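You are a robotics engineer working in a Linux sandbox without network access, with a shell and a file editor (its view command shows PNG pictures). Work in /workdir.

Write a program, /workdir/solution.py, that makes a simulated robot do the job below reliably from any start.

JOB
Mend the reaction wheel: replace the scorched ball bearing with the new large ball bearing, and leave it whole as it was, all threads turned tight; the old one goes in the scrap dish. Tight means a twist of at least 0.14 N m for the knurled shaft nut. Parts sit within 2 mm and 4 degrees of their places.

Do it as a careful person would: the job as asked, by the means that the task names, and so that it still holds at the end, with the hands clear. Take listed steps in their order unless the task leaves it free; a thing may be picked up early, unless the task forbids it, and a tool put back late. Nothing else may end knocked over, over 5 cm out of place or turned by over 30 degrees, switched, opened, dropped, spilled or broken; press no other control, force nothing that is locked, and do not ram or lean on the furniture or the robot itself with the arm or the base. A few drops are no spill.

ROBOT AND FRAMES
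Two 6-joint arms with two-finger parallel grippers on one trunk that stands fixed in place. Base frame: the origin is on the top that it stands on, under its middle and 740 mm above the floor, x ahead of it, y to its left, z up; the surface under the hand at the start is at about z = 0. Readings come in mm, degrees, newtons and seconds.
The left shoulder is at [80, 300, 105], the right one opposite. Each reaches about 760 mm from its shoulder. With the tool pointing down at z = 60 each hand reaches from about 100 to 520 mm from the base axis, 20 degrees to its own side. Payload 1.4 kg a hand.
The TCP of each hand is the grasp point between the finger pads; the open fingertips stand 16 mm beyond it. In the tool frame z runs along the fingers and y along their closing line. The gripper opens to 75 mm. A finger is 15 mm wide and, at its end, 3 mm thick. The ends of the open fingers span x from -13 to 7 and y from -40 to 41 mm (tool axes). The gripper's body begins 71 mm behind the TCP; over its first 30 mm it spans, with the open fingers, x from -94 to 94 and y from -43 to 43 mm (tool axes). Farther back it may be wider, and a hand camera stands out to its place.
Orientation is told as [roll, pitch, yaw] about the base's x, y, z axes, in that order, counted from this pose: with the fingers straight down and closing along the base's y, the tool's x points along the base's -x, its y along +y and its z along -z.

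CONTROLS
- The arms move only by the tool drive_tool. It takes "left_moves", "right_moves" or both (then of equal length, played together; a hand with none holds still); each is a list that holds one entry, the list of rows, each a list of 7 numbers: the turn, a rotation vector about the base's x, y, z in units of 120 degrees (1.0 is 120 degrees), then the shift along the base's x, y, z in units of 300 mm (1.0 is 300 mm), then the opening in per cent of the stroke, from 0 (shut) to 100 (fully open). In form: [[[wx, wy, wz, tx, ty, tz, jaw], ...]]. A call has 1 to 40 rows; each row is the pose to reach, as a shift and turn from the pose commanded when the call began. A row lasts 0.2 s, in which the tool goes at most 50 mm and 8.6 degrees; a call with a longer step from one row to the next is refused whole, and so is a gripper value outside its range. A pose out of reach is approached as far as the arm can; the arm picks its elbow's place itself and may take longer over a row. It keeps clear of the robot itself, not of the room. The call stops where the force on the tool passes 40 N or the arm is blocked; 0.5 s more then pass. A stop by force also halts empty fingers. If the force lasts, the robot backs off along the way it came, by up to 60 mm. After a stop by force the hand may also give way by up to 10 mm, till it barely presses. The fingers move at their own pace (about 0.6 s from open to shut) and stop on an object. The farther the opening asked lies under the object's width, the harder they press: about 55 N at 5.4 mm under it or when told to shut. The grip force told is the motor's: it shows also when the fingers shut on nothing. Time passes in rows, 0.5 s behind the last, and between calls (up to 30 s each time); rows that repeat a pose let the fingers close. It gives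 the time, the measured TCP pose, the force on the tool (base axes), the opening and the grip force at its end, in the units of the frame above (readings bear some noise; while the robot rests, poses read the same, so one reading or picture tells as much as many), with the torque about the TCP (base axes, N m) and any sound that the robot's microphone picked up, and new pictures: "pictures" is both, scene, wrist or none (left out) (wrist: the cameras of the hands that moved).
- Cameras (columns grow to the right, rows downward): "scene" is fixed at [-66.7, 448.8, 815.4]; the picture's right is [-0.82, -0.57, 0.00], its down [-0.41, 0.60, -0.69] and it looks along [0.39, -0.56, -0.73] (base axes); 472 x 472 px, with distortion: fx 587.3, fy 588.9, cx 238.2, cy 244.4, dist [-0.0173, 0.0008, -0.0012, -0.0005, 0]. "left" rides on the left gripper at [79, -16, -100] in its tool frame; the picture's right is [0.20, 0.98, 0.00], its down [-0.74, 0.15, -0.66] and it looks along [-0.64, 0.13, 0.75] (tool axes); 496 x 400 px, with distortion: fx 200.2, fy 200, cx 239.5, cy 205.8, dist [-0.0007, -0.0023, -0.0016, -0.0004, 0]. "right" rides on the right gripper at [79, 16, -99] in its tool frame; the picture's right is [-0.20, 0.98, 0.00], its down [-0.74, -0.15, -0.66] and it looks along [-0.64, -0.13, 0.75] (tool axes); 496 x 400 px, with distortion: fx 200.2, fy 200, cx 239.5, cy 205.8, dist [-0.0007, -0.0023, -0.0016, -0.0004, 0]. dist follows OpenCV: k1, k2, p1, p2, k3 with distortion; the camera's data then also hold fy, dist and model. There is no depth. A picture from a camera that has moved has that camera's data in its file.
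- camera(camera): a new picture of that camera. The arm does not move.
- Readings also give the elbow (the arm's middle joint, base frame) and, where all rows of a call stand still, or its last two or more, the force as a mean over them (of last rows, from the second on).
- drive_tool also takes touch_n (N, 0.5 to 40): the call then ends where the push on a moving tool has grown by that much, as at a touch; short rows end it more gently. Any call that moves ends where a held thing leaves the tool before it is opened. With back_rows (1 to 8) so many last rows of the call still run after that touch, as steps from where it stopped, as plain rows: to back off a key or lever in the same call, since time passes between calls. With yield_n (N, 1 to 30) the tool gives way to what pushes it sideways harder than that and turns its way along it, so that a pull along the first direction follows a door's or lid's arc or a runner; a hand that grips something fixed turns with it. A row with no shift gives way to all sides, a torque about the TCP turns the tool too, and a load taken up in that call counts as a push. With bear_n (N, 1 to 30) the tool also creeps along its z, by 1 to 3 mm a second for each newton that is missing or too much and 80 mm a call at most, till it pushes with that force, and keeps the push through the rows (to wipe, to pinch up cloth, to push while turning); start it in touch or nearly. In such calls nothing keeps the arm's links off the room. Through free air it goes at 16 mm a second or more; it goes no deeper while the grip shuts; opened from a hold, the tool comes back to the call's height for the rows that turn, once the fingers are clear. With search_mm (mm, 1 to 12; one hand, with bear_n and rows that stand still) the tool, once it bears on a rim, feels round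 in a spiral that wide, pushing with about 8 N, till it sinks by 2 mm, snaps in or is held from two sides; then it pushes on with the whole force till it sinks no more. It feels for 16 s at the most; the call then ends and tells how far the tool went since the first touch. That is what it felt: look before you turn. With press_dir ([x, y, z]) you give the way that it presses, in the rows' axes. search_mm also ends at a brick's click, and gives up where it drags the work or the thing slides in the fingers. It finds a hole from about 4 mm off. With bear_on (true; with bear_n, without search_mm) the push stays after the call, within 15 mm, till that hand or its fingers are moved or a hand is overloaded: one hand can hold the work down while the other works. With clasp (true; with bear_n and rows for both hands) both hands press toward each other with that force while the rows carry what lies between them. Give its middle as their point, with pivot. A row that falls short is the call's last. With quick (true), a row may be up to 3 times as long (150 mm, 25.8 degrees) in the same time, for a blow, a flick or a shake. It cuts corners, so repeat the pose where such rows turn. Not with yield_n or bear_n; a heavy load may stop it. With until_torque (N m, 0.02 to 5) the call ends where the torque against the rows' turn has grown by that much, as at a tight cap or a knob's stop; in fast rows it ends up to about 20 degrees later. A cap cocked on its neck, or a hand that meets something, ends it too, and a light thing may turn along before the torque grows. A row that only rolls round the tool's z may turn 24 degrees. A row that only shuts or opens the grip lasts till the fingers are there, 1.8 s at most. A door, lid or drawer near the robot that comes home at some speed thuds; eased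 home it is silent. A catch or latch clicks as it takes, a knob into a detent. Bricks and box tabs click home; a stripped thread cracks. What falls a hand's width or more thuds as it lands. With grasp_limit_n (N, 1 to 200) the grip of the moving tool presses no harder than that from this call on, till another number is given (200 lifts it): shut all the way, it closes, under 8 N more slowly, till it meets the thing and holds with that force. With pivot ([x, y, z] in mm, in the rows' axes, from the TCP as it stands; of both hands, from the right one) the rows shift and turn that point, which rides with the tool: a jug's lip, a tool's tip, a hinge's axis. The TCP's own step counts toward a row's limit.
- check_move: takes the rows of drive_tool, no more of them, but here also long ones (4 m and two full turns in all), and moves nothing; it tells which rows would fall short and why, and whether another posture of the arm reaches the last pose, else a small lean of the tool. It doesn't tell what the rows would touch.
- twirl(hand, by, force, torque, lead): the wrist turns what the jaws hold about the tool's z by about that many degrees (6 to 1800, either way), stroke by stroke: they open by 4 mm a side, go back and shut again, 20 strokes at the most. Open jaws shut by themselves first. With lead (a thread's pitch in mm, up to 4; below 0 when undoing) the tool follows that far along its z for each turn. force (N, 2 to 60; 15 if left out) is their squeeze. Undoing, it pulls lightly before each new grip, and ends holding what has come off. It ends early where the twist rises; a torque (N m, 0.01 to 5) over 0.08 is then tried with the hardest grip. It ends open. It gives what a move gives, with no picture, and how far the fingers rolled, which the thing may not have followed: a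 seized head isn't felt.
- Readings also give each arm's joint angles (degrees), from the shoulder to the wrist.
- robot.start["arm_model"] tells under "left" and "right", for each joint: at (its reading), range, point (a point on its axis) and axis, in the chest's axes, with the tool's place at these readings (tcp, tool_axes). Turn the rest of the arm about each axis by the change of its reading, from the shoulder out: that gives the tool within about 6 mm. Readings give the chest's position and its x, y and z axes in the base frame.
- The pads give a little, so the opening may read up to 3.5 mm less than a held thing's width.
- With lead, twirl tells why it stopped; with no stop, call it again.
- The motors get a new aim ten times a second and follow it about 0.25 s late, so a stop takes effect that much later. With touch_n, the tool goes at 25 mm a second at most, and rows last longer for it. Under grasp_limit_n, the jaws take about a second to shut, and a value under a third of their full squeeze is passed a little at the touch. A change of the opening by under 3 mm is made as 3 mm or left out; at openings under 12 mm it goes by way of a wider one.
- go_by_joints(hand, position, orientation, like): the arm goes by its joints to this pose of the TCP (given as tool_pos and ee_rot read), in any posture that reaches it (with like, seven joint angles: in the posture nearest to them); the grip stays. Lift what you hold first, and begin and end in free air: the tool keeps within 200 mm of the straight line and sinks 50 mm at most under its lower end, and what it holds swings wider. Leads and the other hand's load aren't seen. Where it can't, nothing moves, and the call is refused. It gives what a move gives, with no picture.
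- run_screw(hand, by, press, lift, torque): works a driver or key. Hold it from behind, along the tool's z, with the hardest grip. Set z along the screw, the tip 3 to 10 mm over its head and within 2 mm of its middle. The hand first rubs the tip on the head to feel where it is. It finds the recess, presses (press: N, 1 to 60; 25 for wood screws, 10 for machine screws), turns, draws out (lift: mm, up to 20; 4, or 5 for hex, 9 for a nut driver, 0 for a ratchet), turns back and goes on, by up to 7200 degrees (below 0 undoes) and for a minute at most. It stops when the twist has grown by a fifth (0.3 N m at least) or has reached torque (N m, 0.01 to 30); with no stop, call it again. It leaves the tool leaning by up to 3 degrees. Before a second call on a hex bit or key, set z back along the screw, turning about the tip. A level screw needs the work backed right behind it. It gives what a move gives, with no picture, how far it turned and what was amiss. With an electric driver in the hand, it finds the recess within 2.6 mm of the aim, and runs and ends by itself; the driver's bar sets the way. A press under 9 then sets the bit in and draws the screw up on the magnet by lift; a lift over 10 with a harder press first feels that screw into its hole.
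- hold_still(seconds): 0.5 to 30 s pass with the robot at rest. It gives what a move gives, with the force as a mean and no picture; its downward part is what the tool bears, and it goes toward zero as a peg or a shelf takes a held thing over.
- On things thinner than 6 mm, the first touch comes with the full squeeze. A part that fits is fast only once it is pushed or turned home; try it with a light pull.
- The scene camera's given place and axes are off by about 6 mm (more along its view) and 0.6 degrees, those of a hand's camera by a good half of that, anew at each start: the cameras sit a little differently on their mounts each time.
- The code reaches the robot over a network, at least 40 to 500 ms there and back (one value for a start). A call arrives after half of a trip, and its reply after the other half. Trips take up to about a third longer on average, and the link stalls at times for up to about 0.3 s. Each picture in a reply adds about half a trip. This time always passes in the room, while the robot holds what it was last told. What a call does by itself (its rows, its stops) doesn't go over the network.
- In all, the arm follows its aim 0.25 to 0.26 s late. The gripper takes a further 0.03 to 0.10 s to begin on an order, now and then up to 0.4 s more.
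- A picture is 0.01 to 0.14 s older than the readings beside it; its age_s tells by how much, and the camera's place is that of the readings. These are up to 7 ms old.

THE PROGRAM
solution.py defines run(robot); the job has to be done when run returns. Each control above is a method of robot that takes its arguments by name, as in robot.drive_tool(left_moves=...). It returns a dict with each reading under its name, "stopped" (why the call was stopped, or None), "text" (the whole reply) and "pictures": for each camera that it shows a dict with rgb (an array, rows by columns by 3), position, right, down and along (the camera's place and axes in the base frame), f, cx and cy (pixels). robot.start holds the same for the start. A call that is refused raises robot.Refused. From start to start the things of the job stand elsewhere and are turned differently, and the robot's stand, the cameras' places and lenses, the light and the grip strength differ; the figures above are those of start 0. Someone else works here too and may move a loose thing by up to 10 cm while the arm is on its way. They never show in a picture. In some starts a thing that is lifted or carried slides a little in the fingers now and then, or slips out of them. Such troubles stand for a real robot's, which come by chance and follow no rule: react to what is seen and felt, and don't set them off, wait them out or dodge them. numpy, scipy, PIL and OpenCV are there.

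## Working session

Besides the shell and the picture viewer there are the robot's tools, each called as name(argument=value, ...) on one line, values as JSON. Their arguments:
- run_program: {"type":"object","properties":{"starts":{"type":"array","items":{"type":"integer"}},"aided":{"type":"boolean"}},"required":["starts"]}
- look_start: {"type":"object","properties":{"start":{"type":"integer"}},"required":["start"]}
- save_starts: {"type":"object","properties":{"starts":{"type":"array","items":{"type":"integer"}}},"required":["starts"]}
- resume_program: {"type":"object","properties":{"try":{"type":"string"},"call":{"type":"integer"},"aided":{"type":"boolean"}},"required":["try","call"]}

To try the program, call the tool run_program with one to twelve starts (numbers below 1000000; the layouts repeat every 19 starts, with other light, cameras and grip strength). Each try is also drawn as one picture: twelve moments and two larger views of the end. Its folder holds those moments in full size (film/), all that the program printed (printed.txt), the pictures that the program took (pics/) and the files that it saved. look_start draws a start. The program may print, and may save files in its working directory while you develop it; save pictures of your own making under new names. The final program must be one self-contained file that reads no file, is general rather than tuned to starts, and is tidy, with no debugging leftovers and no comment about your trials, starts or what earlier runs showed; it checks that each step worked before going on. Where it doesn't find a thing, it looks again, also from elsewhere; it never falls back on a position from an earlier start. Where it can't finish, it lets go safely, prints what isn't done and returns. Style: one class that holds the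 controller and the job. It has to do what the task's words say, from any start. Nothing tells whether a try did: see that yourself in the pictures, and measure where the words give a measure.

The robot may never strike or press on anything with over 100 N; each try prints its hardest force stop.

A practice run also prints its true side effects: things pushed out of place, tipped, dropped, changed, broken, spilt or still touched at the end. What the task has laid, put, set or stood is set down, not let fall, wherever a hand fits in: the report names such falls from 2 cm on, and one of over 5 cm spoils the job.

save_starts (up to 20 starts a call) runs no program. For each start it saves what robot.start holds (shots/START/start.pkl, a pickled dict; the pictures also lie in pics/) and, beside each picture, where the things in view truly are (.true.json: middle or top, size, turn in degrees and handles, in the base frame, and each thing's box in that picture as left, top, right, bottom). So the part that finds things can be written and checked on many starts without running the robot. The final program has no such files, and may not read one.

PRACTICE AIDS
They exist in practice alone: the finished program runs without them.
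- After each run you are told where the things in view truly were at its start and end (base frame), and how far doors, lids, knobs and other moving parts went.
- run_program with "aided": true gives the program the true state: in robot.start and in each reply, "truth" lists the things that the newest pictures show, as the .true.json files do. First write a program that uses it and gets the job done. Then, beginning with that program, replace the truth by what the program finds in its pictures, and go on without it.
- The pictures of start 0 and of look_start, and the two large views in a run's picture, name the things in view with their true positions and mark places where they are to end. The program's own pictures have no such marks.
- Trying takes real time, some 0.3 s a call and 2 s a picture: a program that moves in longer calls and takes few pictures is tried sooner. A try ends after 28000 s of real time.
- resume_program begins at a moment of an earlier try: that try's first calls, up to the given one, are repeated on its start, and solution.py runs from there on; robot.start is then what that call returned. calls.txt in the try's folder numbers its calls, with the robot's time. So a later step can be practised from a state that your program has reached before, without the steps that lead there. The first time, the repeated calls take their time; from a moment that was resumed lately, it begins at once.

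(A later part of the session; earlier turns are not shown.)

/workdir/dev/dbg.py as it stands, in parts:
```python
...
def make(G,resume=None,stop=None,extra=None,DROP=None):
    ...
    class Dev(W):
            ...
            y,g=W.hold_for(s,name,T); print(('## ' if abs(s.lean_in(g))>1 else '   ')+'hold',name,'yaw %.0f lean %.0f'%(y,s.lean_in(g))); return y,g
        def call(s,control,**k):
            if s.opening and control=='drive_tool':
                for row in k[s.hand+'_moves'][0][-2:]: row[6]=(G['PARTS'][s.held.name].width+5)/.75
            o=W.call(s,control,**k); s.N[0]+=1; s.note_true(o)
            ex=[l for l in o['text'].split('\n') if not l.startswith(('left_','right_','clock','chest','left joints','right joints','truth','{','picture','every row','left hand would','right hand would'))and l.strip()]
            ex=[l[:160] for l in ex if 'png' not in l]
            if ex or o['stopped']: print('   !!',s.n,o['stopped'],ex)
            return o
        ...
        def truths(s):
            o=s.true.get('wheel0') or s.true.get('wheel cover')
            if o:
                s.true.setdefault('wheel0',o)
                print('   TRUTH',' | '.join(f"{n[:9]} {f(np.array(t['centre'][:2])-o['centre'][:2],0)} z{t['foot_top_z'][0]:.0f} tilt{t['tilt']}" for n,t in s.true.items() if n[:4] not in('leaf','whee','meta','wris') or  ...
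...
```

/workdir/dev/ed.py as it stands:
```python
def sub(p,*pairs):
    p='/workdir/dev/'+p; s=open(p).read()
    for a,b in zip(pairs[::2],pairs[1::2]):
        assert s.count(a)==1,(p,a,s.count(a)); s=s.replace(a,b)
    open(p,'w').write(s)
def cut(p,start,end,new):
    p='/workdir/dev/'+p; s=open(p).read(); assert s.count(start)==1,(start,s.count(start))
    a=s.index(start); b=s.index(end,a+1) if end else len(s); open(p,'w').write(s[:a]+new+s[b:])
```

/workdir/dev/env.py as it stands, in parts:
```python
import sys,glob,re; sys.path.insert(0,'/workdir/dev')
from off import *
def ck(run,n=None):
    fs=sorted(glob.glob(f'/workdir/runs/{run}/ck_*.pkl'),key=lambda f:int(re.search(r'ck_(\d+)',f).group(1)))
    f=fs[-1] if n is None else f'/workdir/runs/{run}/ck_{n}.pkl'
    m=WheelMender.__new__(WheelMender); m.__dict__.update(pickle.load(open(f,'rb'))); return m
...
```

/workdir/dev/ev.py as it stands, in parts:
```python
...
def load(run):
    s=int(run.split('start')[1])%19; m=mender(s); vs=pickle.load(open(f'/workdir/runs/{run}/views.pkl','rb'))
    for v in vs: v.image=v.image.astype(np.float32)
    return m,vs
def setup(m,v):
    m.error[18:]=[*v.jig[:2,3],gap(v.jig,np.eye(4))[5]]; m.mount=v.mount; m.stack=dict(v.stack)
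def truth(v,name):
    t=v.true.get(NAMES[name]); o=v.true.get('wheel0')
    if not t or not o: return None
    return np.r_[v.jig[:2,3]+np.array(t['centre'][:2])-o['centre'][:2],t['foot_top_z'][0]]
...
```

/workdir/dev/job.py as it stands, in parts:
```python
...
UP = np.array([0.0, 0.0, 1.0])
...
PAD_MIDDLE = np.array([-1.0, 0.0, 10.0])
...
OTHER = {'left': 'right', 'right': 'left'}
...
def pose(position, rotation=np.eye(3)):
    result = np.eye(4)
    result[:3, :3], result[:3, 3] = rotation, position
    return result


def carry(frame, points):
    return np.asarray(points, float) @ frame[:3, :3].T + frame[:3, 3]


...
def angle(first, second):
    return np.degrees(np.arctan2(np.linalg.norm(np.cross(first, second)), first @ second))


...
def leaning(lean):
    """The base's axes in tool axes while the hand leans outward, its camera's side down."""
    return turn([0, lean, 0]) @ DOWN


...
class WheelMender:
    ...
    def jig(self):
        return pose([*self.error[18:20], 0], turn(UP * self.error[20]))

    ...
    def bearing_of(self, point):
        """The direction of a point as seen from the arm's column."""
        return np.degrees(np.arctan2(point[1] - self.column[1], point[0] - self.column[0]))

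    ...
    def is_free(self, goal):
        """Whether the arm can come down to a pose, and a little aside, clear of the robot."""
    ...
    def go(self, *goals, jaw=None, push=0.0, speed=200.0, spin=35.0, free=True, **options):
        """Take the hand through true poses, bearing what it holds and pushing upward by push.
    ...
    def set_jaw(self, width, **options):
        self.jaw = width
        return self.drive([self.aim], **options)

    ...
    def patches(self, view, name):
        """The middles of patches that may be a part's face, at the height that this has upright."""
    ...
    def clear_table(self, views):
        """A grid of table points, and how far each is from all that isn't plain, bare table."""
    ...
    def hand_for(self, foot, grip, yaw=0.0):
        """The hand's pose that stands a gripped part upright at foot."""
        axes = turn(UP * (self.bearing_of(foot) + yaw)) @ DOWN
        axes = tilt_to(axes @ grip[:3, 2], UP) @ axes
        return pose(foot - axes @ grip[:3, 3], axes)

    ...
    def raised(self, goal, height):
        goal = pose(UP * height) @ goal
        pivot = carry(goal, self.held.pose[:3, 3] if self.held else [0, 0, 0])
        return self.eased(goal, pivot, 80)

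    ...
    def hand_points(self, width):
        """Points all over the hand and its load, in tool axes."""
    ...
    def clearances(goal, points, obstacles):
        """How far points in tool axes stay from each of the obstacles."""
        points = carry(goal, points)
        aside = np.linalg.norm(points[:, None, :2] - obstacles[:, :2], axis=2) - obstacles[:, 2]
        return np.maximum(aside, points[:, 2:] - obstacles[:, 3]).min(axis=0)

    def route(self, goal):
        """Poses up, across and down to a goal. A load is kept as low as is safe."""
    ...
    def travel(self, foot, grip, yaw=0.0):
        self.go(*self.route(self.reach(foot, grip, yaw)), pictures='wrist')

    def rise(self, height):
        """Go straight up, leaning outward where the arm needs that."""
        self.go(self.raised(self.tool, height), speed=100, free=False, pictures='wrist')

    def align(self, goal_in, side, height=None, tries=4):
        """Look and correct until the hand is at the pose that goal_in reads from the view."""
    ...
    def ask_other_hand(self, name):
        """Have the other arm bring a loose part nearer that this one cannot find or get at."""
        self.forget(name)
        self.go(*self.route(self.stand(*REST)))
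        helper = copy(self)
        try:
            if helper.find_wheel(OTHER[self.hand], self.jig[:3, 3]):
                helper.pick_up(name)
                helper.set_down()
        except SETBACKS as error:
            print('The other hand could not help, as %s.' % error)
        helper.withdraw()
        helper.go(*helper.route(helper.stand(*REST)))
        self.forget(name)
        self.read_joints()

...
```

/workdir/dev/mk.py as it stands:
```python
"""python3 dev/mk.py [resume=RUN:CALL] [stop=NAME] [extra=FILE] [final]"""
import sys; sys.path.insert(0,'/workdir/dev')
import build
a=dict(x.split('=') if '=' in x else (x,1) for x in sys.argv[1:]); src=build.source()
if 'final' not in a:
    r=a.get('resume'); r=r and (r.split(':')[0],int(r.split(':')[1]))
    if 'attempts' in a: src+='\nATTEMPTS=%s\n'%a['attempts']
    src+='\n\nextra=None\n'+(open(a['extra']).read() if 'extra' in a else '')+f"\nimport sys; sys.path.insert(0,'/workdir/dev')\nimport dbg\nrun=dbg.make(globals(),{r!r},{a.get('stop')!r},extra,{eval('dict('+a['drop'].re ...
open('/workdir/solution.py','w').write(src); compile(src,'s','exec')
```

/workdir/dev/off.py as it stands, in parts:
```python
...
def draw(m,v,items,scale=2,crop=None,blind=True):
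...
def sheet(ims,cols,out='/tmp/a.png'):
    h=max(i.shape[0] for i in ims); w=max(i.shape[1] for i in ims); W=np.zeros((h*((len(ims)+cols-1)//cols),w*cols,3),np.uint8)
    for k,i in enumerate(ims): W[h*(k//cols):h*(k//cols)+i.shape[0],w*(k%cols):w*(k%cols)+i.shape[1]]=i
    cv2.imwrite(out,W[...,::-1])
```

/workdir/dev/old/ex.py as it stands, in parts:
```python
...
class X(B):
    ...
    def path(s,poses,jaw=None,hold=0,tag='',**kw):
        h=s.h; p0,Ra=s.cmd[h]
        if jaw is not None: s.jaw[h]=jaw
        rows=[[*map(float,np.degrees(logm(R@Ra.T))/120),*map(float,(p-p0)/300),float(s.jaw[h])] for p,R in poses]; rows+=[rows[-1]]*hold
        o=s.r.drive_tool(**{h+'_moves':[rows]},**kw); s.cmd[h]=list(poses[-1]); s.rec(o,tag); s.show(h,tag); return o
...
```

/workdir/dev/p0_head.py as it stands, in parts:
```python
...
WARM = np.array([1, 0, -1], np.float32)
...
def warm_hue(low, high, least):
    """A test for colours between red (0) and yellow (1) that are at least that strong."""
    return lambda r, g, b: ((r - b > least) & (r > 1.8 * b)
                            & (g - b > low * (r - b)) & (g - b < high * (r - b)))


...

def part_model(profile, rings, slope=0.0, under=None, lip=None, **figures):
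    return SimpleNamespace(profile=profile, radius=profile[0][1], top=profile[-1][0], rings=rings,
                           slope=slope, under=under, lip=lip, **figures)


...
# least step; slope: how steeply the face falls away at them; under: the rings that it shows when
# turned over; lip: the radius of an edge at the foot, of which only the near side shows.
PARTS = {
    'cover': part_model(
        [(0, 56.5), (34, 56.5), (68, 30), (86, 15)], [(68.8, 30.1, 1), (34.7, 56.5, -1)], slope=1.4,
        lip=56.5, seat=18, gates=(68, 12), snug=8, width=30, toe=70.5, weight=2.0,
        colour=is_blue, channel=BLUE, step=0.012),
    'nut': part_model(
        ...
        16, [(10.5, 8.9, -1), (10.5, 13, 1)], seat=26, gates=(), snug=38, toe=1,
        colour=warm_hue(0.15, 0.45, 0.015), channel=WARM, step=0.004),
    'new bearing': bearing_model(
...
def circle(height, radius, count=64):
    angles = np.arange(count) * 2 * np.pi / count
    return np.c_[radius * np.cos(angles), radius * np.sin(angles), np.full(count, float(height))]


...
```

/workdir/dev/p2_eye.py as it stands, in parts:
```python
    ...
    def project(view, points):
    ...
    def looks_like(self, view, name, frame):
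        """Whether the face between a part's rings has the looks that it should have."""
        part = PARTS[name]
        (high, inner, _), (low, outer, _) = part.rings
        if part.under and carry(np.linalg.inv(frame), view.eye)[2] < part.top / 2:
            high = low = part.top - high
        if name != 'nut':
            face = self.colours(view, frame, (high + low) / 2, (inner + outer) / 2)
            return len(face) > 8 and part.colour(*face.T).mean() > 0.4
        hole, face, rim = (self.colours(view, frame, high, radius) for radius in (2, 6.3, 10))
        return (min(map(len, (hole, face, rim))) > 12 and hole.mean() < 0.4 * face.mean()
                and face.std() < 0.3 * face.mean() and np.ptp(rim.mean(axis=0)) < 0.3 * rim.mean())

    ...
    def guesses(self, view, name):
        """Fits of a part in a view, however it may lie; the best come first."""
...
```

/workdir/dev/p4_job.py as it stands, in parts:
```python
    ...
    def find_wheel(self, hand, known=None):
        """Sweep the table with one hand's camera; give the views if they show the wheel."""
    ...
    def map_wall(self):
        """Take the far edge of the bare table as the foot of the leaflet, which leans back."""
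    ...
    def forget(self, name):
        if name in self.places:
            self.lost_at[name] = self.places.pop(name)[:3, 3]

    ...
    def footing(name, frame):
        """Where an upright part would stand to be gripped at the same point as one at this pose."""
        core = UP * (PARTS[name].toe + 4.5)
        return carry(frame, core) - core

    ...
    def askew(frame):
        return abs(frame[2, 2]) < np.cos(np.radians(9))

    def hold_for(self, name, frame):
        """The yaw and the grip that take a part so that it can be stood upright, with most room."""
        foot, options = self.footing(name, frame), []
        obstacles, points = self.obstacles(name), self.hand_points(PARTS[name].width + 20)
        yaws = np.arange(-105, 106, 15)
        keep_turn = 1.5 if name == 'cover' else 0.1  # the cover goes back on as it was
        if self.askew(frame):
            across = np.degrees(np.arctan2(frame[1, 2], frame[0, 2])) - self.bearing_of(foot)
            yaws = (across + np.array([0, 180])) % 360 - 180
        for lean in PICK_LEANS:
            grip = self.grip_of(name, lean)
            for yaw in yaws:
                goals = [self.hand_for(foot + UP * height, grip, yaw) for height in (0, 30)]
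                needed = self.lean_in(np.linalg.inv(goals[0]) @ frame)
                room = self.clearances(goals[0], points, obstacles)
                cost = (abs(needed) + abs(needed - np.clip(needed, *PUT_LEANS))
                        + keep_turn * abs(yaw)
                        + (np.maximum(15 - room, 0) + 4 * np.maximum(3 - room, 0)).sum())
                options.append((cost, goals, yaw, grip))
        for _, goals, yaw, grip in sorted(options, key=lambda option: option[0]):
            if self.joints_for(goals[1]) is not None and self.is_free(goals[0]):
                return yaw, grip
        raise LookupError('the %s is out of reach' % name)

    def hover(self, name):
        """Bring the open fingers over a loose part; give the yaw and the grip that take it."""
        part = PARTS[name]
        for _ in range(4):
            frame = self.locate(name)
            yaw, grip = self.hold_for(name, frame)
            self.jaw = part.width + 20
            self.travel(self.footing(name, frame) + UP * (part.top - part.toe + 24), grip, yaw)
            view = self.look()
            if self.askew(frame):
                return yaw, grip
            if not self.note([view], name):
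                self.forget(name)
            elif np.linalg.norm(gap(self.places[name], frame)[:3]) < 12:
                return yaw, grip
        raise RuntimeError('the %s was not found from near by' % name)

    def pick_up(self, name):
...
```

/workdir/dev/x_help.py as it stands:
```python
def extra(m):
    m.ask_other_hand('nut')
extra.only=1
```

```bash
cd /workdir; python3 - <<'E'
import sys; sys.path.insert(0,'dev')
from ed import *
sub('p0_head.py','''def part_model(profile, rings, slope=0.0, under=None, lip=None, **figures):
    return SimpleNamespace(profile=profile, radius=profile[0][1], top=profile[-1][0], rings=rings,
                           slope=slope, under=under, lip=lip, **figures)
''','''def part_model(profile, rings, slope=0.0, under=None, lip=None, tint=None, **figures):
    return SimpleNamespace(profile=profile, radius=profile[0][1], top=profile[-1][0], rings=rings,
                           slope=slope, under=under, lip=lip,
                           tint=tint or (rings[0][1] + rings[1][1]) / 2, **figures)
''',
'''# turned over; lip: the radius of an edge at the foot, of which only the near side shows.
''','''# turned over; lip: the radius of an edge at the foot, of which only the near side shows; tint: the
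# radius at which its colour shows best.
''',
"colour=warm_hue(0.15, 0.45, 0.015), channel=WARM, step=0.004),","colour=warm_hue(0.15, 0.45, 0.015), tint=7, channel=WARM, step=0.004),")
sub('p2_eye.py','''        """Whether the face between a part's rings has the looks that it should have."""
        part = PARTS[name]
        (high, inner, _), (low, outer, _) = part.rings
''','''        """Whether a part's face has the looks that it should have."""
        part = PARTS[name]
        high, low = (height for height, _, _ in part.rings)
''',"(high + low) / 2, (inner + outer) / 2)","(high + low) / 2, part.tint)")
E
cat > /tmp/v.py <<'E'
import sys; sys.path.insert(0,'/workdir/dev')
from ev import *
from env import ck
m,vs=load('050_start116'); c=ck('050_start116',57) if 0 else None
import glob; print(sorted(glob.glob('/workdir/runs/050_start116/ck_*')))
c=ck('050_start116'); print('wall',[(x,y) for x,y,r,t in c.wall[::4]]); 
ims=[]
for v in vs:
    if not 60<v.n<220: continue
    t=truth(v,'nut')+[0,0,19]; setup(m,v); p=m.project(v,t); z=(t-v.eye)@v.camera[:3,2]
    if z>0 and 0<p[0]<496 and 0<p[1]<400 and not v.blind[int(p[1]),int(p[0])]:
        m.column=np.array([80,300. if v.n<137 or v.n>214 else -300])
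        print(v.n,'eye',v.eye.round(),'dist',np.linalg.norm(t-v.eye).round(),'horiz',np.linalg.norm((t-v.eye)[:2]).round(),p.round(),len(m.guesses(v,'nut')))
        if len(ims)<9 and v.n>137:
            im=draw(m,v,[],1,None,False).copy(); cv2.circle(im,(495-int(p[0]),399-int(p[1])),14,(255,0,0)); cv2.putText(im,str(v.n),(5,20),0,.7,(255,0,0),2); ims.append(im)
sheet(ims,3)
E
python3 /tmp/v.py
```

```text
['/workdir/runs/050_start116/ck_0.pkl', '/workdir/runs/050_start116/ck_134.pkl', '/workdir/runs/050_start116/ck_137.pkl', '/workdir/runs/050_start116/ck_16.pkl', '/workdir/runs/050_start116/ck_292.pkl', '/workdir/runs/050_start116/ck_295.pkl', '/workdir/runs/050_start116/ck_456.pkl', '/workdir/runs/050_start116/ck_459.pkl', '/workdir/runs/050_start116/ck_57.pkl', '/workdir/runs/050_start116/ck_6.pkl', '/workdir/runs/050_start116/ck_60.pkl', '/workdir/runs/050_start116/ck_608.pkl', '/workdir/runs/050_start116/ck_611.pkl', '/workdir/runs/050_start116/ck_772.pkl', '/workdir/runs/050_start116/ck_775.pkl', '/workdir/runs/050_start116/ck_932.pkl']
wall [(np.float64(348.0), np.int64(-600)), (np.float64(348.0), np.int64(-570)), (np.float64(348.0), np.int64(-540)), (np.float64(348.0), np.int64(-510)), (np.float64(348.0), np.int64(-480)), (np.float64(348.0), np.int64(-450)), (np.float64(348.0), np.int64(-420)), (np.float64(348.0), np.int64(-390)), (np.float64(348.0), np.int64(-360)), (np.float64(383.0), np.int64(-330)), (np.float64(403.0), np.int64(-300)), (np.float64(408.0), np.int64(-270)), (np.float64(438.0), np.int64(-240)), (np.float64(448.0), np.int64(-210)), (np.float64(448.0), np.int64(-180)), (np.float64(448.0), np.int64(-150)), (np.float64(448.0), np.int64(-120)), (np.float64(448.0), np.int64(-90)), (np.float64(433.0), np.int64(-60)), (np.float64(428.0), np.int64(-30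)), (np.float64(418.0), np.int64(0)), (np.float64(413.0), np.int64(30)), (np.float64(413.0), np.int64(60)), (np.float64(413.0), np.int64(90)), (np.float64(413.0), np.int64(120)), (np.float64(488.0), np.int64(150)), (np.float64(683.0), np.int64(180)), (np.float64(683.0), np.int64(210)), (np.float64(683.0), np.int64(240)), (np.float64(683.0), np.int64(270)), (np.float64(683.0), np.int64(300)), (np.float64(688.0), np.int64(330)), (np.float64(688.0), np.int64(360)), (np.float64(688.0), np.int64(390)), (np.float64(688.0), np.int64(420)), (np.float64(688.0), np.int64(450)), (np.float64(688.0), np.int64(480)), (np.float64(683.0), np.int64(510)), (np.float64(668.0), np.int64(540)), (np.float64(668.0), np.int64(570)), (np.float64(668.0), np.int64(600))]
62 eye [275. 139. 144.] dist 618.0 horiz 604.0 [411. 249.] 0
64 eye [155. 115. 146.] dist 654.0 horiz 640.0 [211. 251.] 0
70 eye [191.  74. 240.] dist 629.0 horiz 587.0 [201. 254.] 0
86 eye [236.  10. 216.] dist 546.0 horiz 508.0 [205. 225.] 0
137 eye [167.  97. 243.] dist 659.0 horiz 618.0 [207. 272.] 0
144 eye [ 142. -234.  276.] dist 470.0 horiz 391.0 [ 83. 196.] 0
144 eye [ 168. -283.  276.] dist 435.0 horiz 347.0 [207. 212.] 0
146 eye [114.  34. 134.] dist 592.0 horiz 580.0 [ 60. 249.] 0
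172 eye [247.  95. 134.] dist 571.0 horiz 559.0 [ 40. 248.] 0
184 eye [ 145. -214.  239.] dist 455.0 horiz 395.0 [ 33. 235.] 0
186 eye [ 213. -224.  246.] dist 405.0 horiz 332.0 [ 93. 204.] 0
188 eye [ 171. -238.  240.] dist 425.0 horiz 361.0 [114. 267.] 0
190 eye [ 296. -191.  234.] dist 365.0 horiz 292.0 [ 23. 135.] 0
194 eye [ 183. -312.  241.] dist 392.0 horiz 320.0 [259. 286.] 0
196 eye [ 231. -321.  246.] dist 358.0 horiz 272.0 [251. 216.] 0
200 eye [ 155. -381.  240.] dist 404.0 horiz 334.0 [423. 242.] 0
206 eye [ 190. -413.  244.] dist 377.0 horiz 298.0 [419. 160.] 1
```

View /tmp/a.png

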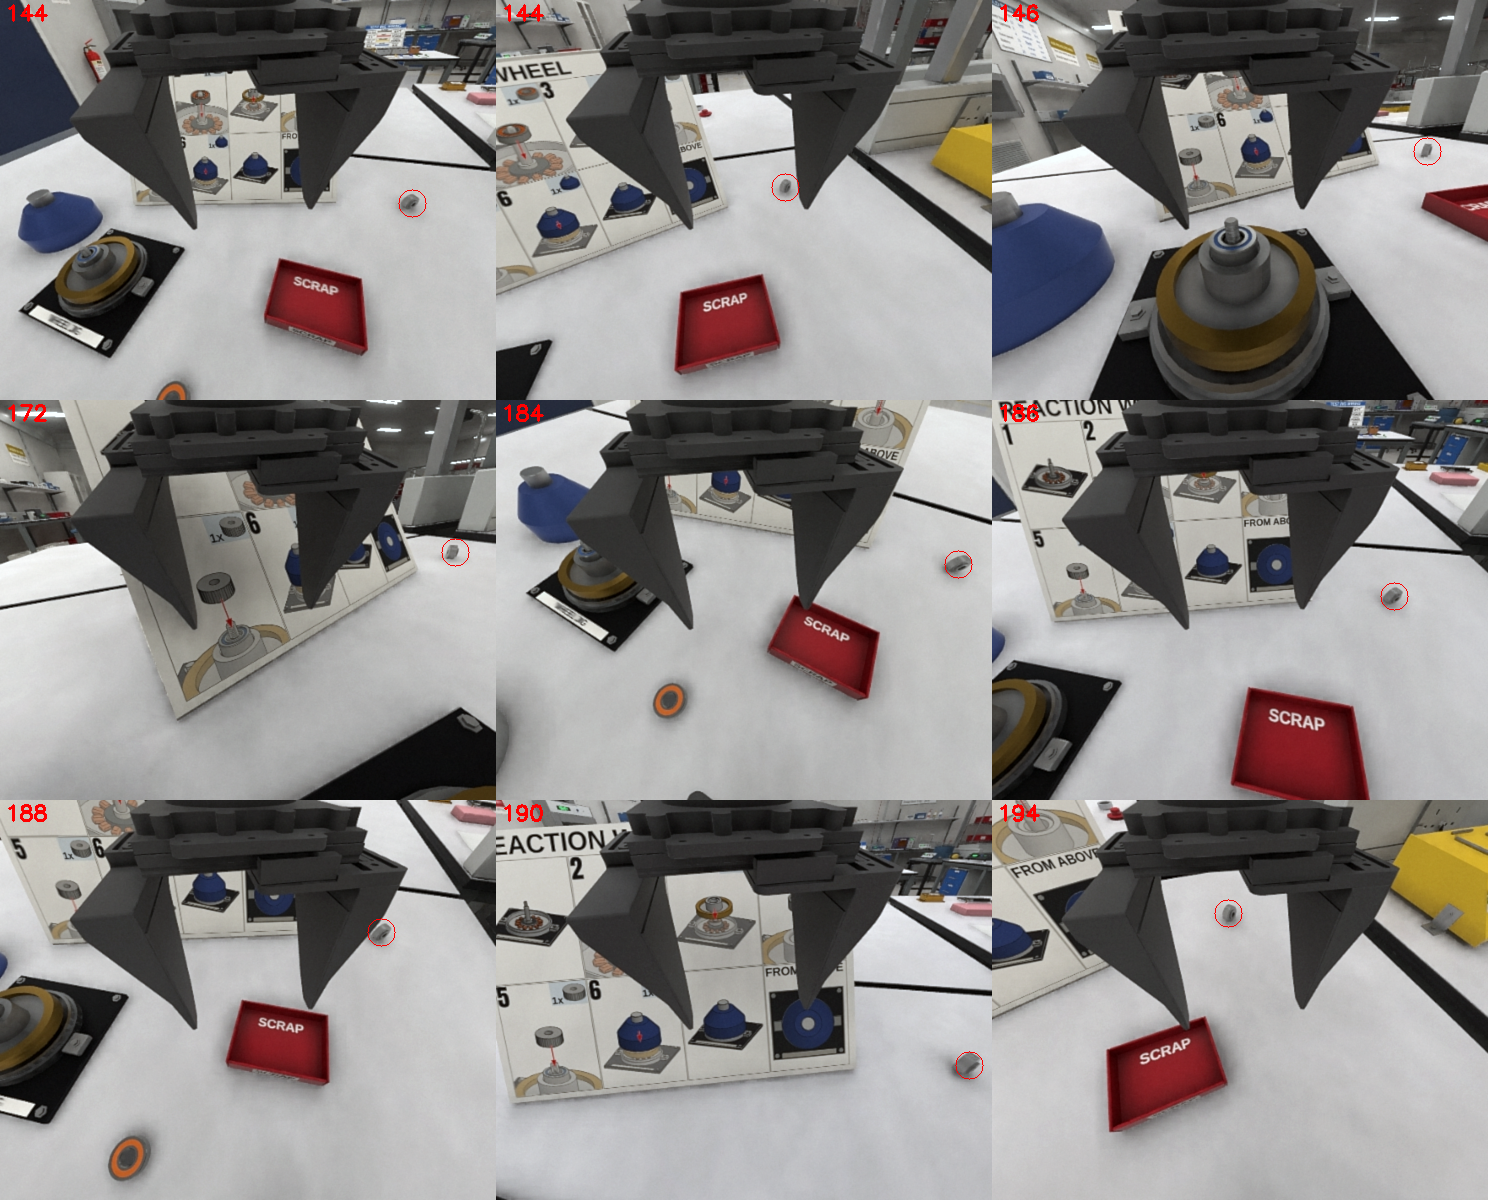

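```bash
cd /workdir; python3 - <<'E'
import sys; sys.path.insert(0,'dev')
from ed import *
sub('p5_back.py','''            if helper.find_wheel(OTHER[self.hand], self.jig[:3, 3]):
                helper.pick_up(name)
''','''            views = helper.find_wheel(OTHER[self.hand], self.jig[:3, 3])
            if views:
                helper.room = np.maximum(self.room, helper.clear_table(views)[1])
                helper.map_wall()
                helper.pick_up(name)
''')
sub('p4_job.py','''    def hold_for(self, name, frame):
''','''    def yaws_along(self, frame, offset=0):
        """The two yaws at which the pads are parallel to a tilted part's axis, plus an offset."""
        along = np.degrees(np.arctan2(frame[1, 2], frame[0, 2])) - self.bearing_of(frame[:3, 3])
        return (along + offset + np.array([0, 180])) % 360 - 180

    def hold_for(self, name, frame):
''','''        yaws = np.arange(-105, 106, 15)
''','''        yaws = self.yaws_along(frame) if self.askew(frame) else np.arange(-105, 106, 15)
''','''        if self.askew(frame):
            across = np.degrees(np.arctan2(frame[1, 2], frame[0, 2])) - self.bearing_of(foot)
            yaws = (across + np.array([0, 180])) % 360 - 180
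''','',
'''    def hover(self, name):
''','''    def is_wedged(self, name, frame, goal):
        """Whether a part stands on edge beside something that leaves a finger no room."""
        obstacles = self.obstacles(name)
        return (abs(frame[2, 2]) < 0.35
                and self.clearances(frame, [UP * PARTS[name].top / 2], obstacles).min() > 0
                and self.clearances(goal, self.hand_points(self.jaw), obstacles).min() < -7)

    def draw_out(self, name, frame):
        """Take a part that stands on edge by its faces, and stand it where there is more room."""
        part = PARTS[name]
        middle, self.jaw = carry(frame, UP * part.top / 2), part.top + 20
        obstacles, points = self.obstacles(name), self.hand_points(self.jaw)

        def room(goal):
            return self.clearances(goal, points, obstacles).min()

        goals = [self.hand_for(middle + UP * 3, pose(PAD_MIDDLE, leaning(lean)), yaw)
                 for lean in PICK_LEANS for yaw in self.yaws_along(frame, 90)]
        goal = next((goal for goal in sorted(goals, key=room, reverse=True)
                     if room(goal) > -7 and self.is_free(goal)), None)
        if goal is None:
            raise LookupError('the %s is out of reach' % name)
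        away = max(circle(0, 50, 12), key=lambda shift: room(pose(shift) @ goal))
        self.go(*self.route(self.raised(goal, 35)))
        self.go(goal, speed=70, pictures='wrist')
        self.align(lambda view: goal, 2, tries=2)
        self.forget(name)
        self.set_jaw(0, grasp_limit_n=20)
        if abs(self.width - part.top) < 4:
            self.lost_at[name] = middle + away
            self.go(pose(away + UP * 4) @ goal, pose(away + UP * (part.radius - middle[2])) @ goal,
                    speed=40, free=False)
        self.set_jaw(part.top + 20)
        self.rise(35)

    def hover(self, name):
''','''            self.jaw = part.width + 20
            self.travel(self.footing(name, frame) + UP * (part.top - part.toe + 24), grip, yaw)
''','''            foot, self.jaw = self.footing(name, frame), part.width + 20
            if self.is_wedged(name, frame, self.hand_for(foot, grip, yaw)):
                self.draw_out(name, frame)
                continue
            self.travel(foot + UP * (part.top - part.toe + 24), grip, yaw)
''')
E
ls runs/050_start119/ck_* runs/050_start124/ck_* | tr '\n' ' '; grep -n "^== recover" runs/050_start119/log.txt | cut -c1-50; python3 dev/mk.py resume=050_start119:153 attempts=4
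```

```text
runs/050_start119/ck_0.pkl runs/050_start119/ck_116.pkl runs/050_start119/ck_139.pkl runs/050_start119/ck_140.pkl runs/050_start119/ck_150.pkl runs/050_start119/ck_153.pkl runs/050_start119/ck_17.pkl runs/050_start119/ck_179.pkl runs/050_start119/ck_182.pkl runs/050_start119/ck_201.pkl runs/050_start119/ck_204.pkl runs/050_start119/ck_218.pkl runs/050_start119/ck_219.pkl runs/050_start119/ck_222.pkl runs/050_start119/ck_236.pkl runs/050_start119/ck_239.pkl runs/050_start119/ck_258.pkl runs/050_start119/ck_6.pkl runs/050_start119/ck_60.pkl runs/050_start119/ck_75.pkl runs/050_start119/ck_92.pkl runs/050_start124/ck_0.pkl runs/050_start124/ck_100.pkl runs/050_start124/ck_139.pkl runs/050_start124/ck_142.pkl runs/050_start124/ck_175.pkl runs/050_start124/ck_178.pkl runs/050_start124/ck_20.pkl runs/050_start124/ck_211.pkl runs/050_start124/ck_214.pkl runs/050_start124/ck_233.pkl runs/050_start124/ck_240.pkl runs/050_start124/ck_243.pkl runs/050_start124/ck_257.pkl runs/050_start124/ck_260.pkl runs/050_start124/ck_274.pkl runs/050_start124/ck_277.pkl runs/050_start124/ck_331.pkl runs/050_start124/ck_334.pkl runs/050_start124/ck_346.pkl runs/050_start124/ck_371.pkl runs/050_start124/ck_372.pkl runs/050_start124/ck_380.pkl runs/050_start124/ck_383.pkl runs/050_start124/ck_443.pkl runs/050_start124/ck_463.pkl runs/050_start124/ck_466.pkl runs/050_start124/ck_6.pkl runs/050_start124/ck_67.pkl runs/050_start124/ck_83.pkl runs/050_start124/ck_97.pkl 298:== recover: checkpoint 150 t=297 bias [0.09 0.
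307:== recovered: checkpoint 153 t=301 bias [0.09 
349:== recover: checkpoint 179 t=363 bias [0.10 0.
358:== recovered: checkpoint 182 t=372 bias [0.06 
392:== recover: checkpoint 201 t=418 bias [0.27 0.
401:== recovered: checkpoint 204 t=423 bias [0.22 
435:== recover: checkpoint 218 t=456 bias [-0.02 1
439:== recover: checkpoint 219 t=457 bias [-0.02 1
451:== recovered: checkpoint 222 t=464 bias [-0.09
496:== recover: checkpoint 236 t=497 bias [-1.31 1
508:== recovered: checkpoint 239 t=506 bias [-1.04Traceback (most recent call last):
  File "<stdin>", line 3, in <module>
  File "/workdir/dev/ed.py", line 4, in sub
    assert s.count(a)==1,(p,a,s.count(a)); s=s.replace(a,b)
           ^^^^^^^^^^^^^
AssertionError: ('/workdir/dev/p5_back.py', '            if helper.find_wheel(OTHER[self.hand], self.jig[:3, 3]):\n                helper.pick_up(name)\n', 0)
```

```bash
cd /workdir; grep -n "helper.find_wheel" dev/p*.py; wc -l dev/p*.py; cat dev/build.py
```

```text
dev/p9_main.py:25:            if helper.find_wheel(OTHER[self.hand], self.jig[:3, 3]):
  220 dev/p0_head.py
  225 dev/p1_arm.py
  454 dev/p2_eye.py
  155 dev/p3_hand.py
  337 dev/p4_job.py
  240 dev/p5_back.py
   88 dev/p9_main.py
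   14 dev/plot.py
 1733 total
import glob
def source(): return ''.join(open(f).read() for f in sorted(glob.glob('/workdir/dev/p[0-9]_*.py')))
if __name__=='__main__': open('/workdir/dev/job.py','w').write(source())
```

```bash
cd /workdir; python3 - <<'E'
import sys; sys.path.insert(0,'dev')
from ed import *
sub('p9_main.py','''            if helper.find_wheel(OTHER[self.hand], self.jig[:3, 3]):
                helper.pick_up(name)
''','''            views = helper.find_wheel(OTHER[self.hand], self.jig[:3, 3])
            if views:
                helper.room = np.maximum(self.room, helper.clear_table(views)[1])
                helper.map_wall()
                helper.pick_up(name)
''')
sub('p4_job.py','''    def hold_for(self, name, frame):
''','''    def yaws_along(self, frame, offset=0):
        """The two yaws at which the pads are parallel to a tilted part's axis, plus an offset."""
        along = np.degrees(np.arctan2(frame[1, 2], frame[0, 2])) - self.bearing_of(frame[:3, 3])
        return (along + offset + np.array([0, 180])) % 360 - 180

    def hold_for(self, name, frame):
''','''        yaws = np.arange(-105, 106, 15)
''','''        yaws = self.yaws_along(frame, foot) if self.askew(frame) else np.arange(-105, 106, 15)
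''','''        if self.askew(frame):
            across = np.degrees(np.arctan2(frame[1, 2], frame[0, 2])) - self.bearing_of(foot)
            yaws = (across + np.array([0, 180])) % 360 - 180
''','',
'''    def hover(self, name):
''','''    def is_wedged(self, name, frame, goal):
        """Whether a part stands on edge beside something that leaves a finger no room."""
        obstacles = self.obstacles(name)
        return (abs(frame[2, 2]) < 0.35
                and self.clearances(frame, [UP * PARTS[name].top / 2], obstacles).min() > 0
                and self.clearances(goal, self.hand_points(self.jaw), obstacles).min() < -7)

    def draw_out(self, name, frame):
        """Take a part that stands on edge by its faces, and stand it where there is more room."""
        part = PARTS[name]
        middle, self.jaw = carry(frame, UP * part.top / 2), part.top + 20
        obstacles, points = self.obstacles(name), self.hand_points(self.jaw)

        def room(goal):
            return self.clearances(goal, points, obstacles).min()

        goals = [self.hand_for(middle + UP * 3, pose(PAD_MIDDLE, leaning(lean)), yaw)
                 for lean in PICK_LEANS for yaw in self.yaws_along(frame, middle, 90)]
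        goal = next((goal for goal in sorted(goals, key=room, reverse=True)
                     if room(goal) > -7 and self.is_free(goal)), None)
        if goal is None:
            raise LookupError('the %s is out of reach' % name)
        away = max(circle(0, 50, 12), key=lambda shift: room(pose(shift) @ goal))
        self.go(*self.route(self.raised(goal, 35)))
        self.go(goal, speed=70, pictures='wrist')
        self.align(lambda view: goal, 2, tries=2)
        self.forget(name)
        self.set_jaw(0, grasp_limit_n=20)
        if abs(self.width - part.top) < 4:
            self.lost_at[name] = middle + away
            self.go(pose(away + UP * 4) @ goal, pose(away + UP * (part.radius - middle[2])) @ goal,
                    speed=40, free=False)
        self.set_jaw(part.top + 20)
        self.rise(35)

    def hover(self, name):
''','''            self.jaw = part.width + 20
            self.travel(self.footing(name, frame) + UP * (part.top - part.toe + 24), grip, yaw)
''','''            foot, self.jaw = self.footing(name, frame), part.width + 20
            if self.is_wedged(name, frame, self.hand_for(foot, grip, yaw)):
                self.draw_out(name, frame)
                continue
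            self.travel(foot + UP * (part.top - part.toe + 24), grip, yaw)
''')
sub('p4_job.py','''    def yaws_along(self, frame, offset=0):''','''    def yaws_along(self, frame, point, offset=0):''',"- self.bearing_of(frame[:3, 3])\n        return (along","- self.bearing_of(point)\n        return (along")
sub('dbg.py',"        def call(s,control,**k):","        def draw_out(s,name,T):\n            print('## draw out',name,s.n); W.draw_out(s,name,T); s.truths()\n        def call(s,control,**k):")
E
python3 dev/mk.py resume=050_start119:153 attempts=4
```

```text
(no output)
```

resume_program(try="050_start119", call=153, aided=true)

```text
start 119: the program ran to its end; ended at 590 s after 122 calls; force stops 0; side effects: none; picture: runs/051_start119/film.png
truly, at the start (base frame, mm): large ball bearing middle [99.0, -89.0, 5.0], turned 141.0 degrees; wheel cover middle [270.0, 80.0, 61.0], turned -90.0 degrees; scrap dish inside top [320.0, -210.0, 4.0], turned -90.0 degrees; scrap dish middle [320.0, -210.0, 11.0], turned -90.0 degrees; leaflet middle [539.0, 74.0, 133.0], turned -80.0 degrees
truly, at the end (base frame, mm): wheel cover middle [270.0, 80.0, 61.0], turned -89.0 degrees; scorched ball bearing middle [315.0, -207.0, 9.0], turned -108.0 degrees; scrap dish inside top [321.0, -211.0, 4.0], turned -90.0 degrees; scrap dish middle [321.0, -211.0, 11.0], turned -90.0 degrees; metal wrist band middle [197.0, -720.0, 30.0], turned -90.0 degrees; leaflet middle [539.0, 74.0, 133.0], turned -80.0 degrees; wrist band tester test button middle [347.0, -835.0, 83.0], slid to -0.0 (shut 0.0, open 5.0); metal wrist band middle [197.0, -862.0, 30.0], turned -60.0 degrees
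truly, parts that move: wrist band tester test button slides from 0 (shut) to 5 (open) mm: -0 at the start, -0 to -0 on the way, -0 at the end
## inspect nut 153-165 at [1 1] est [2 -226 17] tilt 90 true [1 -223 14] tilt 90
## hold nut yaw 107 lean -5
## draw out nut 166
## inspect nut 173-179 at [-48 -225] est [-45 -229 18] tilt 89 true [-45 -226 14] tilt 90
## hold nut yaw -67 lean 10
## inspect nut 192-198 at [-66 -126] est [-66 -124 9] tilt 1 true [-66 -122 7] tilt 0
The wheel is mended.
   TRUTH large bal [0 0] z26 tilt0 | wheel cov [0 0] z18 tilt0 | scrap dis [51 -291] z0 tilt0 | flywheel [0 0] z27 tilt0 | small bal [0 0] z54 tilt0 | knurled s [0 0] z65 tilt0 | scorched  [45 -287] z4 tilt0
```

```bash
cd /workdir; sed -n '/## draw out/,+14p' runs/051_start119/log.txt | cut -c1-170; python3 dev/mk.py resume=050_start116:137 attempts=3 extra=dev/x_help.py
```

```text
## draw out nut 166
 168 t340 go [-5.2 -220.9 62.2] miss [-0.5 0.6 -3.4 0.4 0.2 -0.0] F [0.4 -0.3 1.4] Tz 0.05 w 33.7 
 169 t342 go [-5.2 -220.9 27.2] miss [-0.1 -0.2 -0.2 -0.1 0.0 0.0] F [-0.5 -1.3 0.7] Tz 0.05 w 33.7 
     reg False 
 170 jaw 0 -> 13.9 17.4 moved [-0.6 0.6 -2.5 0.4 0.2 -0.2]
 171 t348 go [-55.2 -220.4 24.6] miss [-0.3 1.3 -1.7 0.1 -0.0 -0.1] F [-0.2 -0.4 3.7] Tz -0.04 w 13.9 
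 172 jaw 34 -> 34.0 0.0 moved [0.2 0.2 -0.1 0.2 -0.2 0.1]
 173 t350 go [-54.7 -221.5 61.2] miss [-0.0 0.3 0.3 -0.0 -0.1 -0.1] F [1.1 -2.5 0.2] Tz -0.05 w 34.0 
   TRUTH large bal [0 0] z26 tilt0 | wheel cov [27 169] z0 tilt0 | scrap dis [51 -291] z0 tilt0 | flywheel [0 0] z27 tilt0 | small bal [0 0] z54 tilt0 | knurled s [-45 -2
 175 t356 go [-46.4 -219.8 63.5] miss [-0.7 -0.4 0.2 -0.2 0.0 -0.0] F [2.6 -5.1 2.0] Tz 0.05 w 74.9 
     reg False 
 177 t361 go [-53.1 -218.8 63.5] miss [-0.1 1.2 -2.7 0.5 0.3 -0.0] F [0.6 -0.4 1.6] Tz -0.05 w 74.9 
     reg False 
 179 t366 go [-57.3 -224.1 63.5] miss [0.5 -0.7 1.4 -0.3 -0.1 -0.0] F [2.3 -5.5 0.4] Tz -0.02 w 74.9 
     reg True [-0.33 -1.04 -1.47 0.04 0.24 0.14]
```

resume_program(try="050_start116", call=137, aided=true)

```text
start 116: the program ran to its end; ended at 411 s after 84 calls; force stops 0; side effects: none; picture: runs/052_start116/film.png
truly, at the start (base frame, mm): large ball bearing middle [137.0, -141.0, 5.0], turned -111.0 degrees; wheel cover middle [220.0, 30.0, 61.0], turned -90.0 degrees; scrap dish inside top [270.0, -260.0, 4.0], turned -90.0 degrees; scrap dish middle [270.0, -260.0, 11.0], turned -90.0 degrees; leaflet middle [510.0, -56.0, 133.0], turned -74.0 degrees
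truly, at the end (base frame, mm): large ball bearing middle [137.0, -141.0, 5.0], turned -111.0 degrees; flywheel middle [220.0, 30.0, 41.0], turned -90.0 degrees; small ball bearing middle [220.0, 30.0, 59.0], turned -90.0 degrees; knurled shaft nut middle [224.0, -80.0, 14.0], turned -34.0 degrees; wheel cover middle [276.0, 200.0, 43.0], turned -58.0 degrees; scrap dish inside top [270.0, -260.0, 4.0], turned -90.0 degrees; scrap dish middle [270.0, -260.0, 11.0], turned -90.0 degrees; metal wrist band middle [147.0, -770.0, 30.0], turned -90.0 degrees; wrist band tester test button middle [297.0, -885.0, 83.0], slid to -0.0 (shut 0.0, open 5.0)
truly, parts that move: wrist band tester test button slides from 0 (shut) to 5 (open) mm: -0 at the start, -0 to -0 on the way, -0 at the end
## inspect nut 144-150 at [25 -10] est - true [277 -443 14] tilt 90
## inspect nut 158-164 at [-85 -171] est - true [277 -443 14] tilt 90
## inspect nut 198-204 at [279 -445] est [278 -446 13] tilt 90 true [277 -443 14] tilt 90
## hold nut yaw 50 lean 25
   TRUTH large bal [-83 -171] z0 tilt0 | wheel cov [56 170] z0 tilt0 | scrap dis [50 -290] z0 tilt0 | flywheel [0 0] z27 tilt0 | small bal [0 0] z54 tilt0 | knurled s [4 -110] z-2 tilt90
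```

```bash
cd /workdir; cat > /tmp/v.py <<'E'
import sys; sys.path.insert(0,'/workdir/dev')
from ev import *
m,vs=load('050_start123'); ims=[]
for v in vs:
    if v.n in (66,68,70,76,78,80,184,186,188):
        setup(m,v); m.column=np.array([80,300. if v.n<160 else -300]); c=v.jig[:3,3]+[-4,-29,52]
        gs=m.guesses(v,'nut'); ps=[p for p in m.patches(v,'nut')]
        print(v.n,'patches near',[np.round(m.project(v,p)-m.project(v,c)) for p in ps if np.linalg.norm(m.project(v,p)-m.project(v,c))<25],[(g.count,np.round(carry(g.pose,UP*7)-v.jig[:3,3]),round(angle(g.pose[:3,2],UP))) for g in gs])
        ims.append(draw(m,v,[(g.pose,'nut') for g in gs[:1]],3,(c,170),False))
sheet(ims,3)
E
python3 /tmp/v.py
```

```text
66 patches near [] []
68 patches near [] []
70 patches near [array([-5.,  2.]), array([-18.,  -2.])] [(27, array([ 10., -21.,  35.]), 64), (26, array([ 17., -26.,  29.]), 49), (26, array([ 12., -29.,  35.]), 47)]
76 patches near [] []
78 patches near [] []
80 patches near [array([-7.,  0.]), array([-20., -14.])] [(27, array([  4., -42.,  42.]), 71), (26, array([ 15., -41.,  27.]), 69)]
184 patches near [array([-8., -0.])] [(32, array([ -5., -42.,  52.]), 75), (21, array([-12., -42.,  69.]), 78)]
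186 patches near [array([-3., -2.])] [(29, array([ -1., -26.,  50.]), 71), (28, array([ -1., -30.,  47.]), 34), (28, array([ -2., -27.,  50.]), 70)]
188 patches near [array([ 6., -2.])] []
```

View /tmp/a.png

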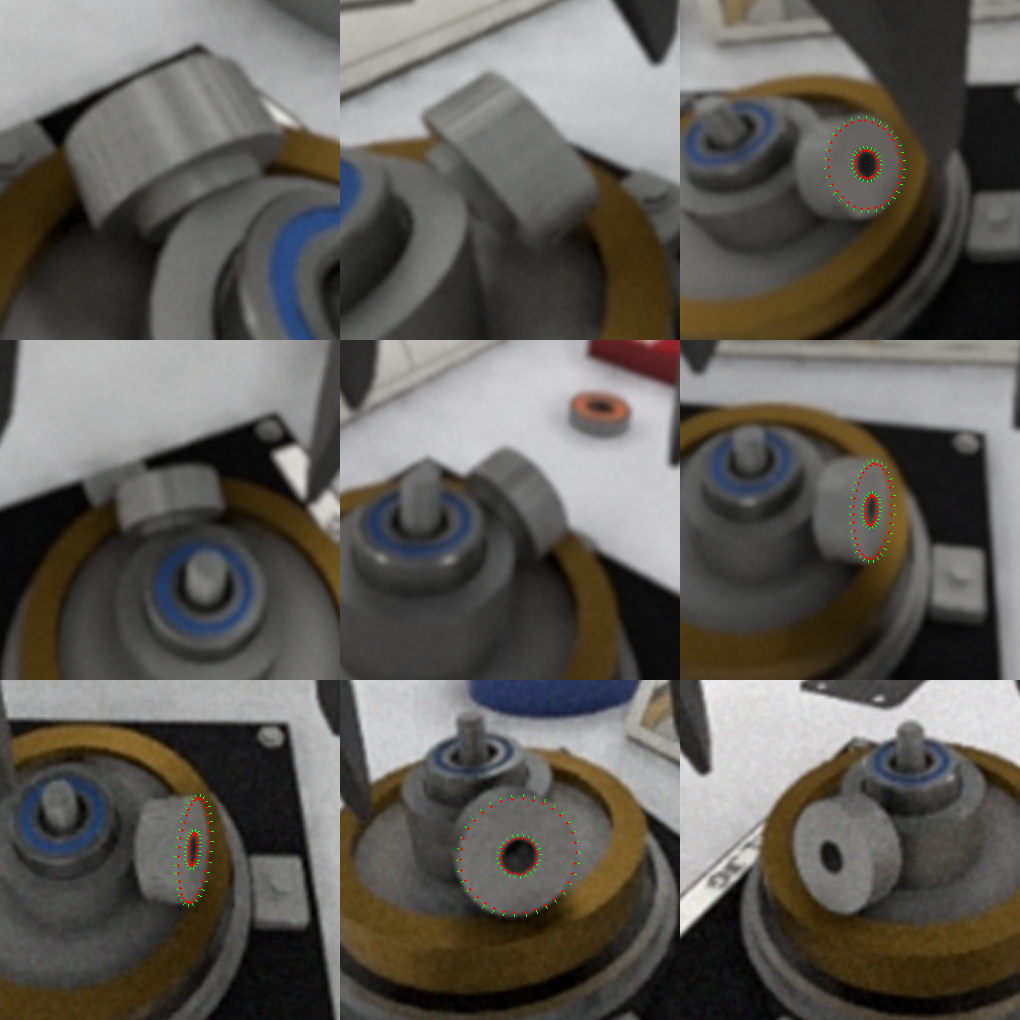

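```bash
cd /workdir; python3 dev/mk.py attempts=5 drop=nut:0.5,old:0.6,new:0.6,flywheel:0.2,cover:0.1,max:2,rows:24,salt:11
```

```text
(no output)
```

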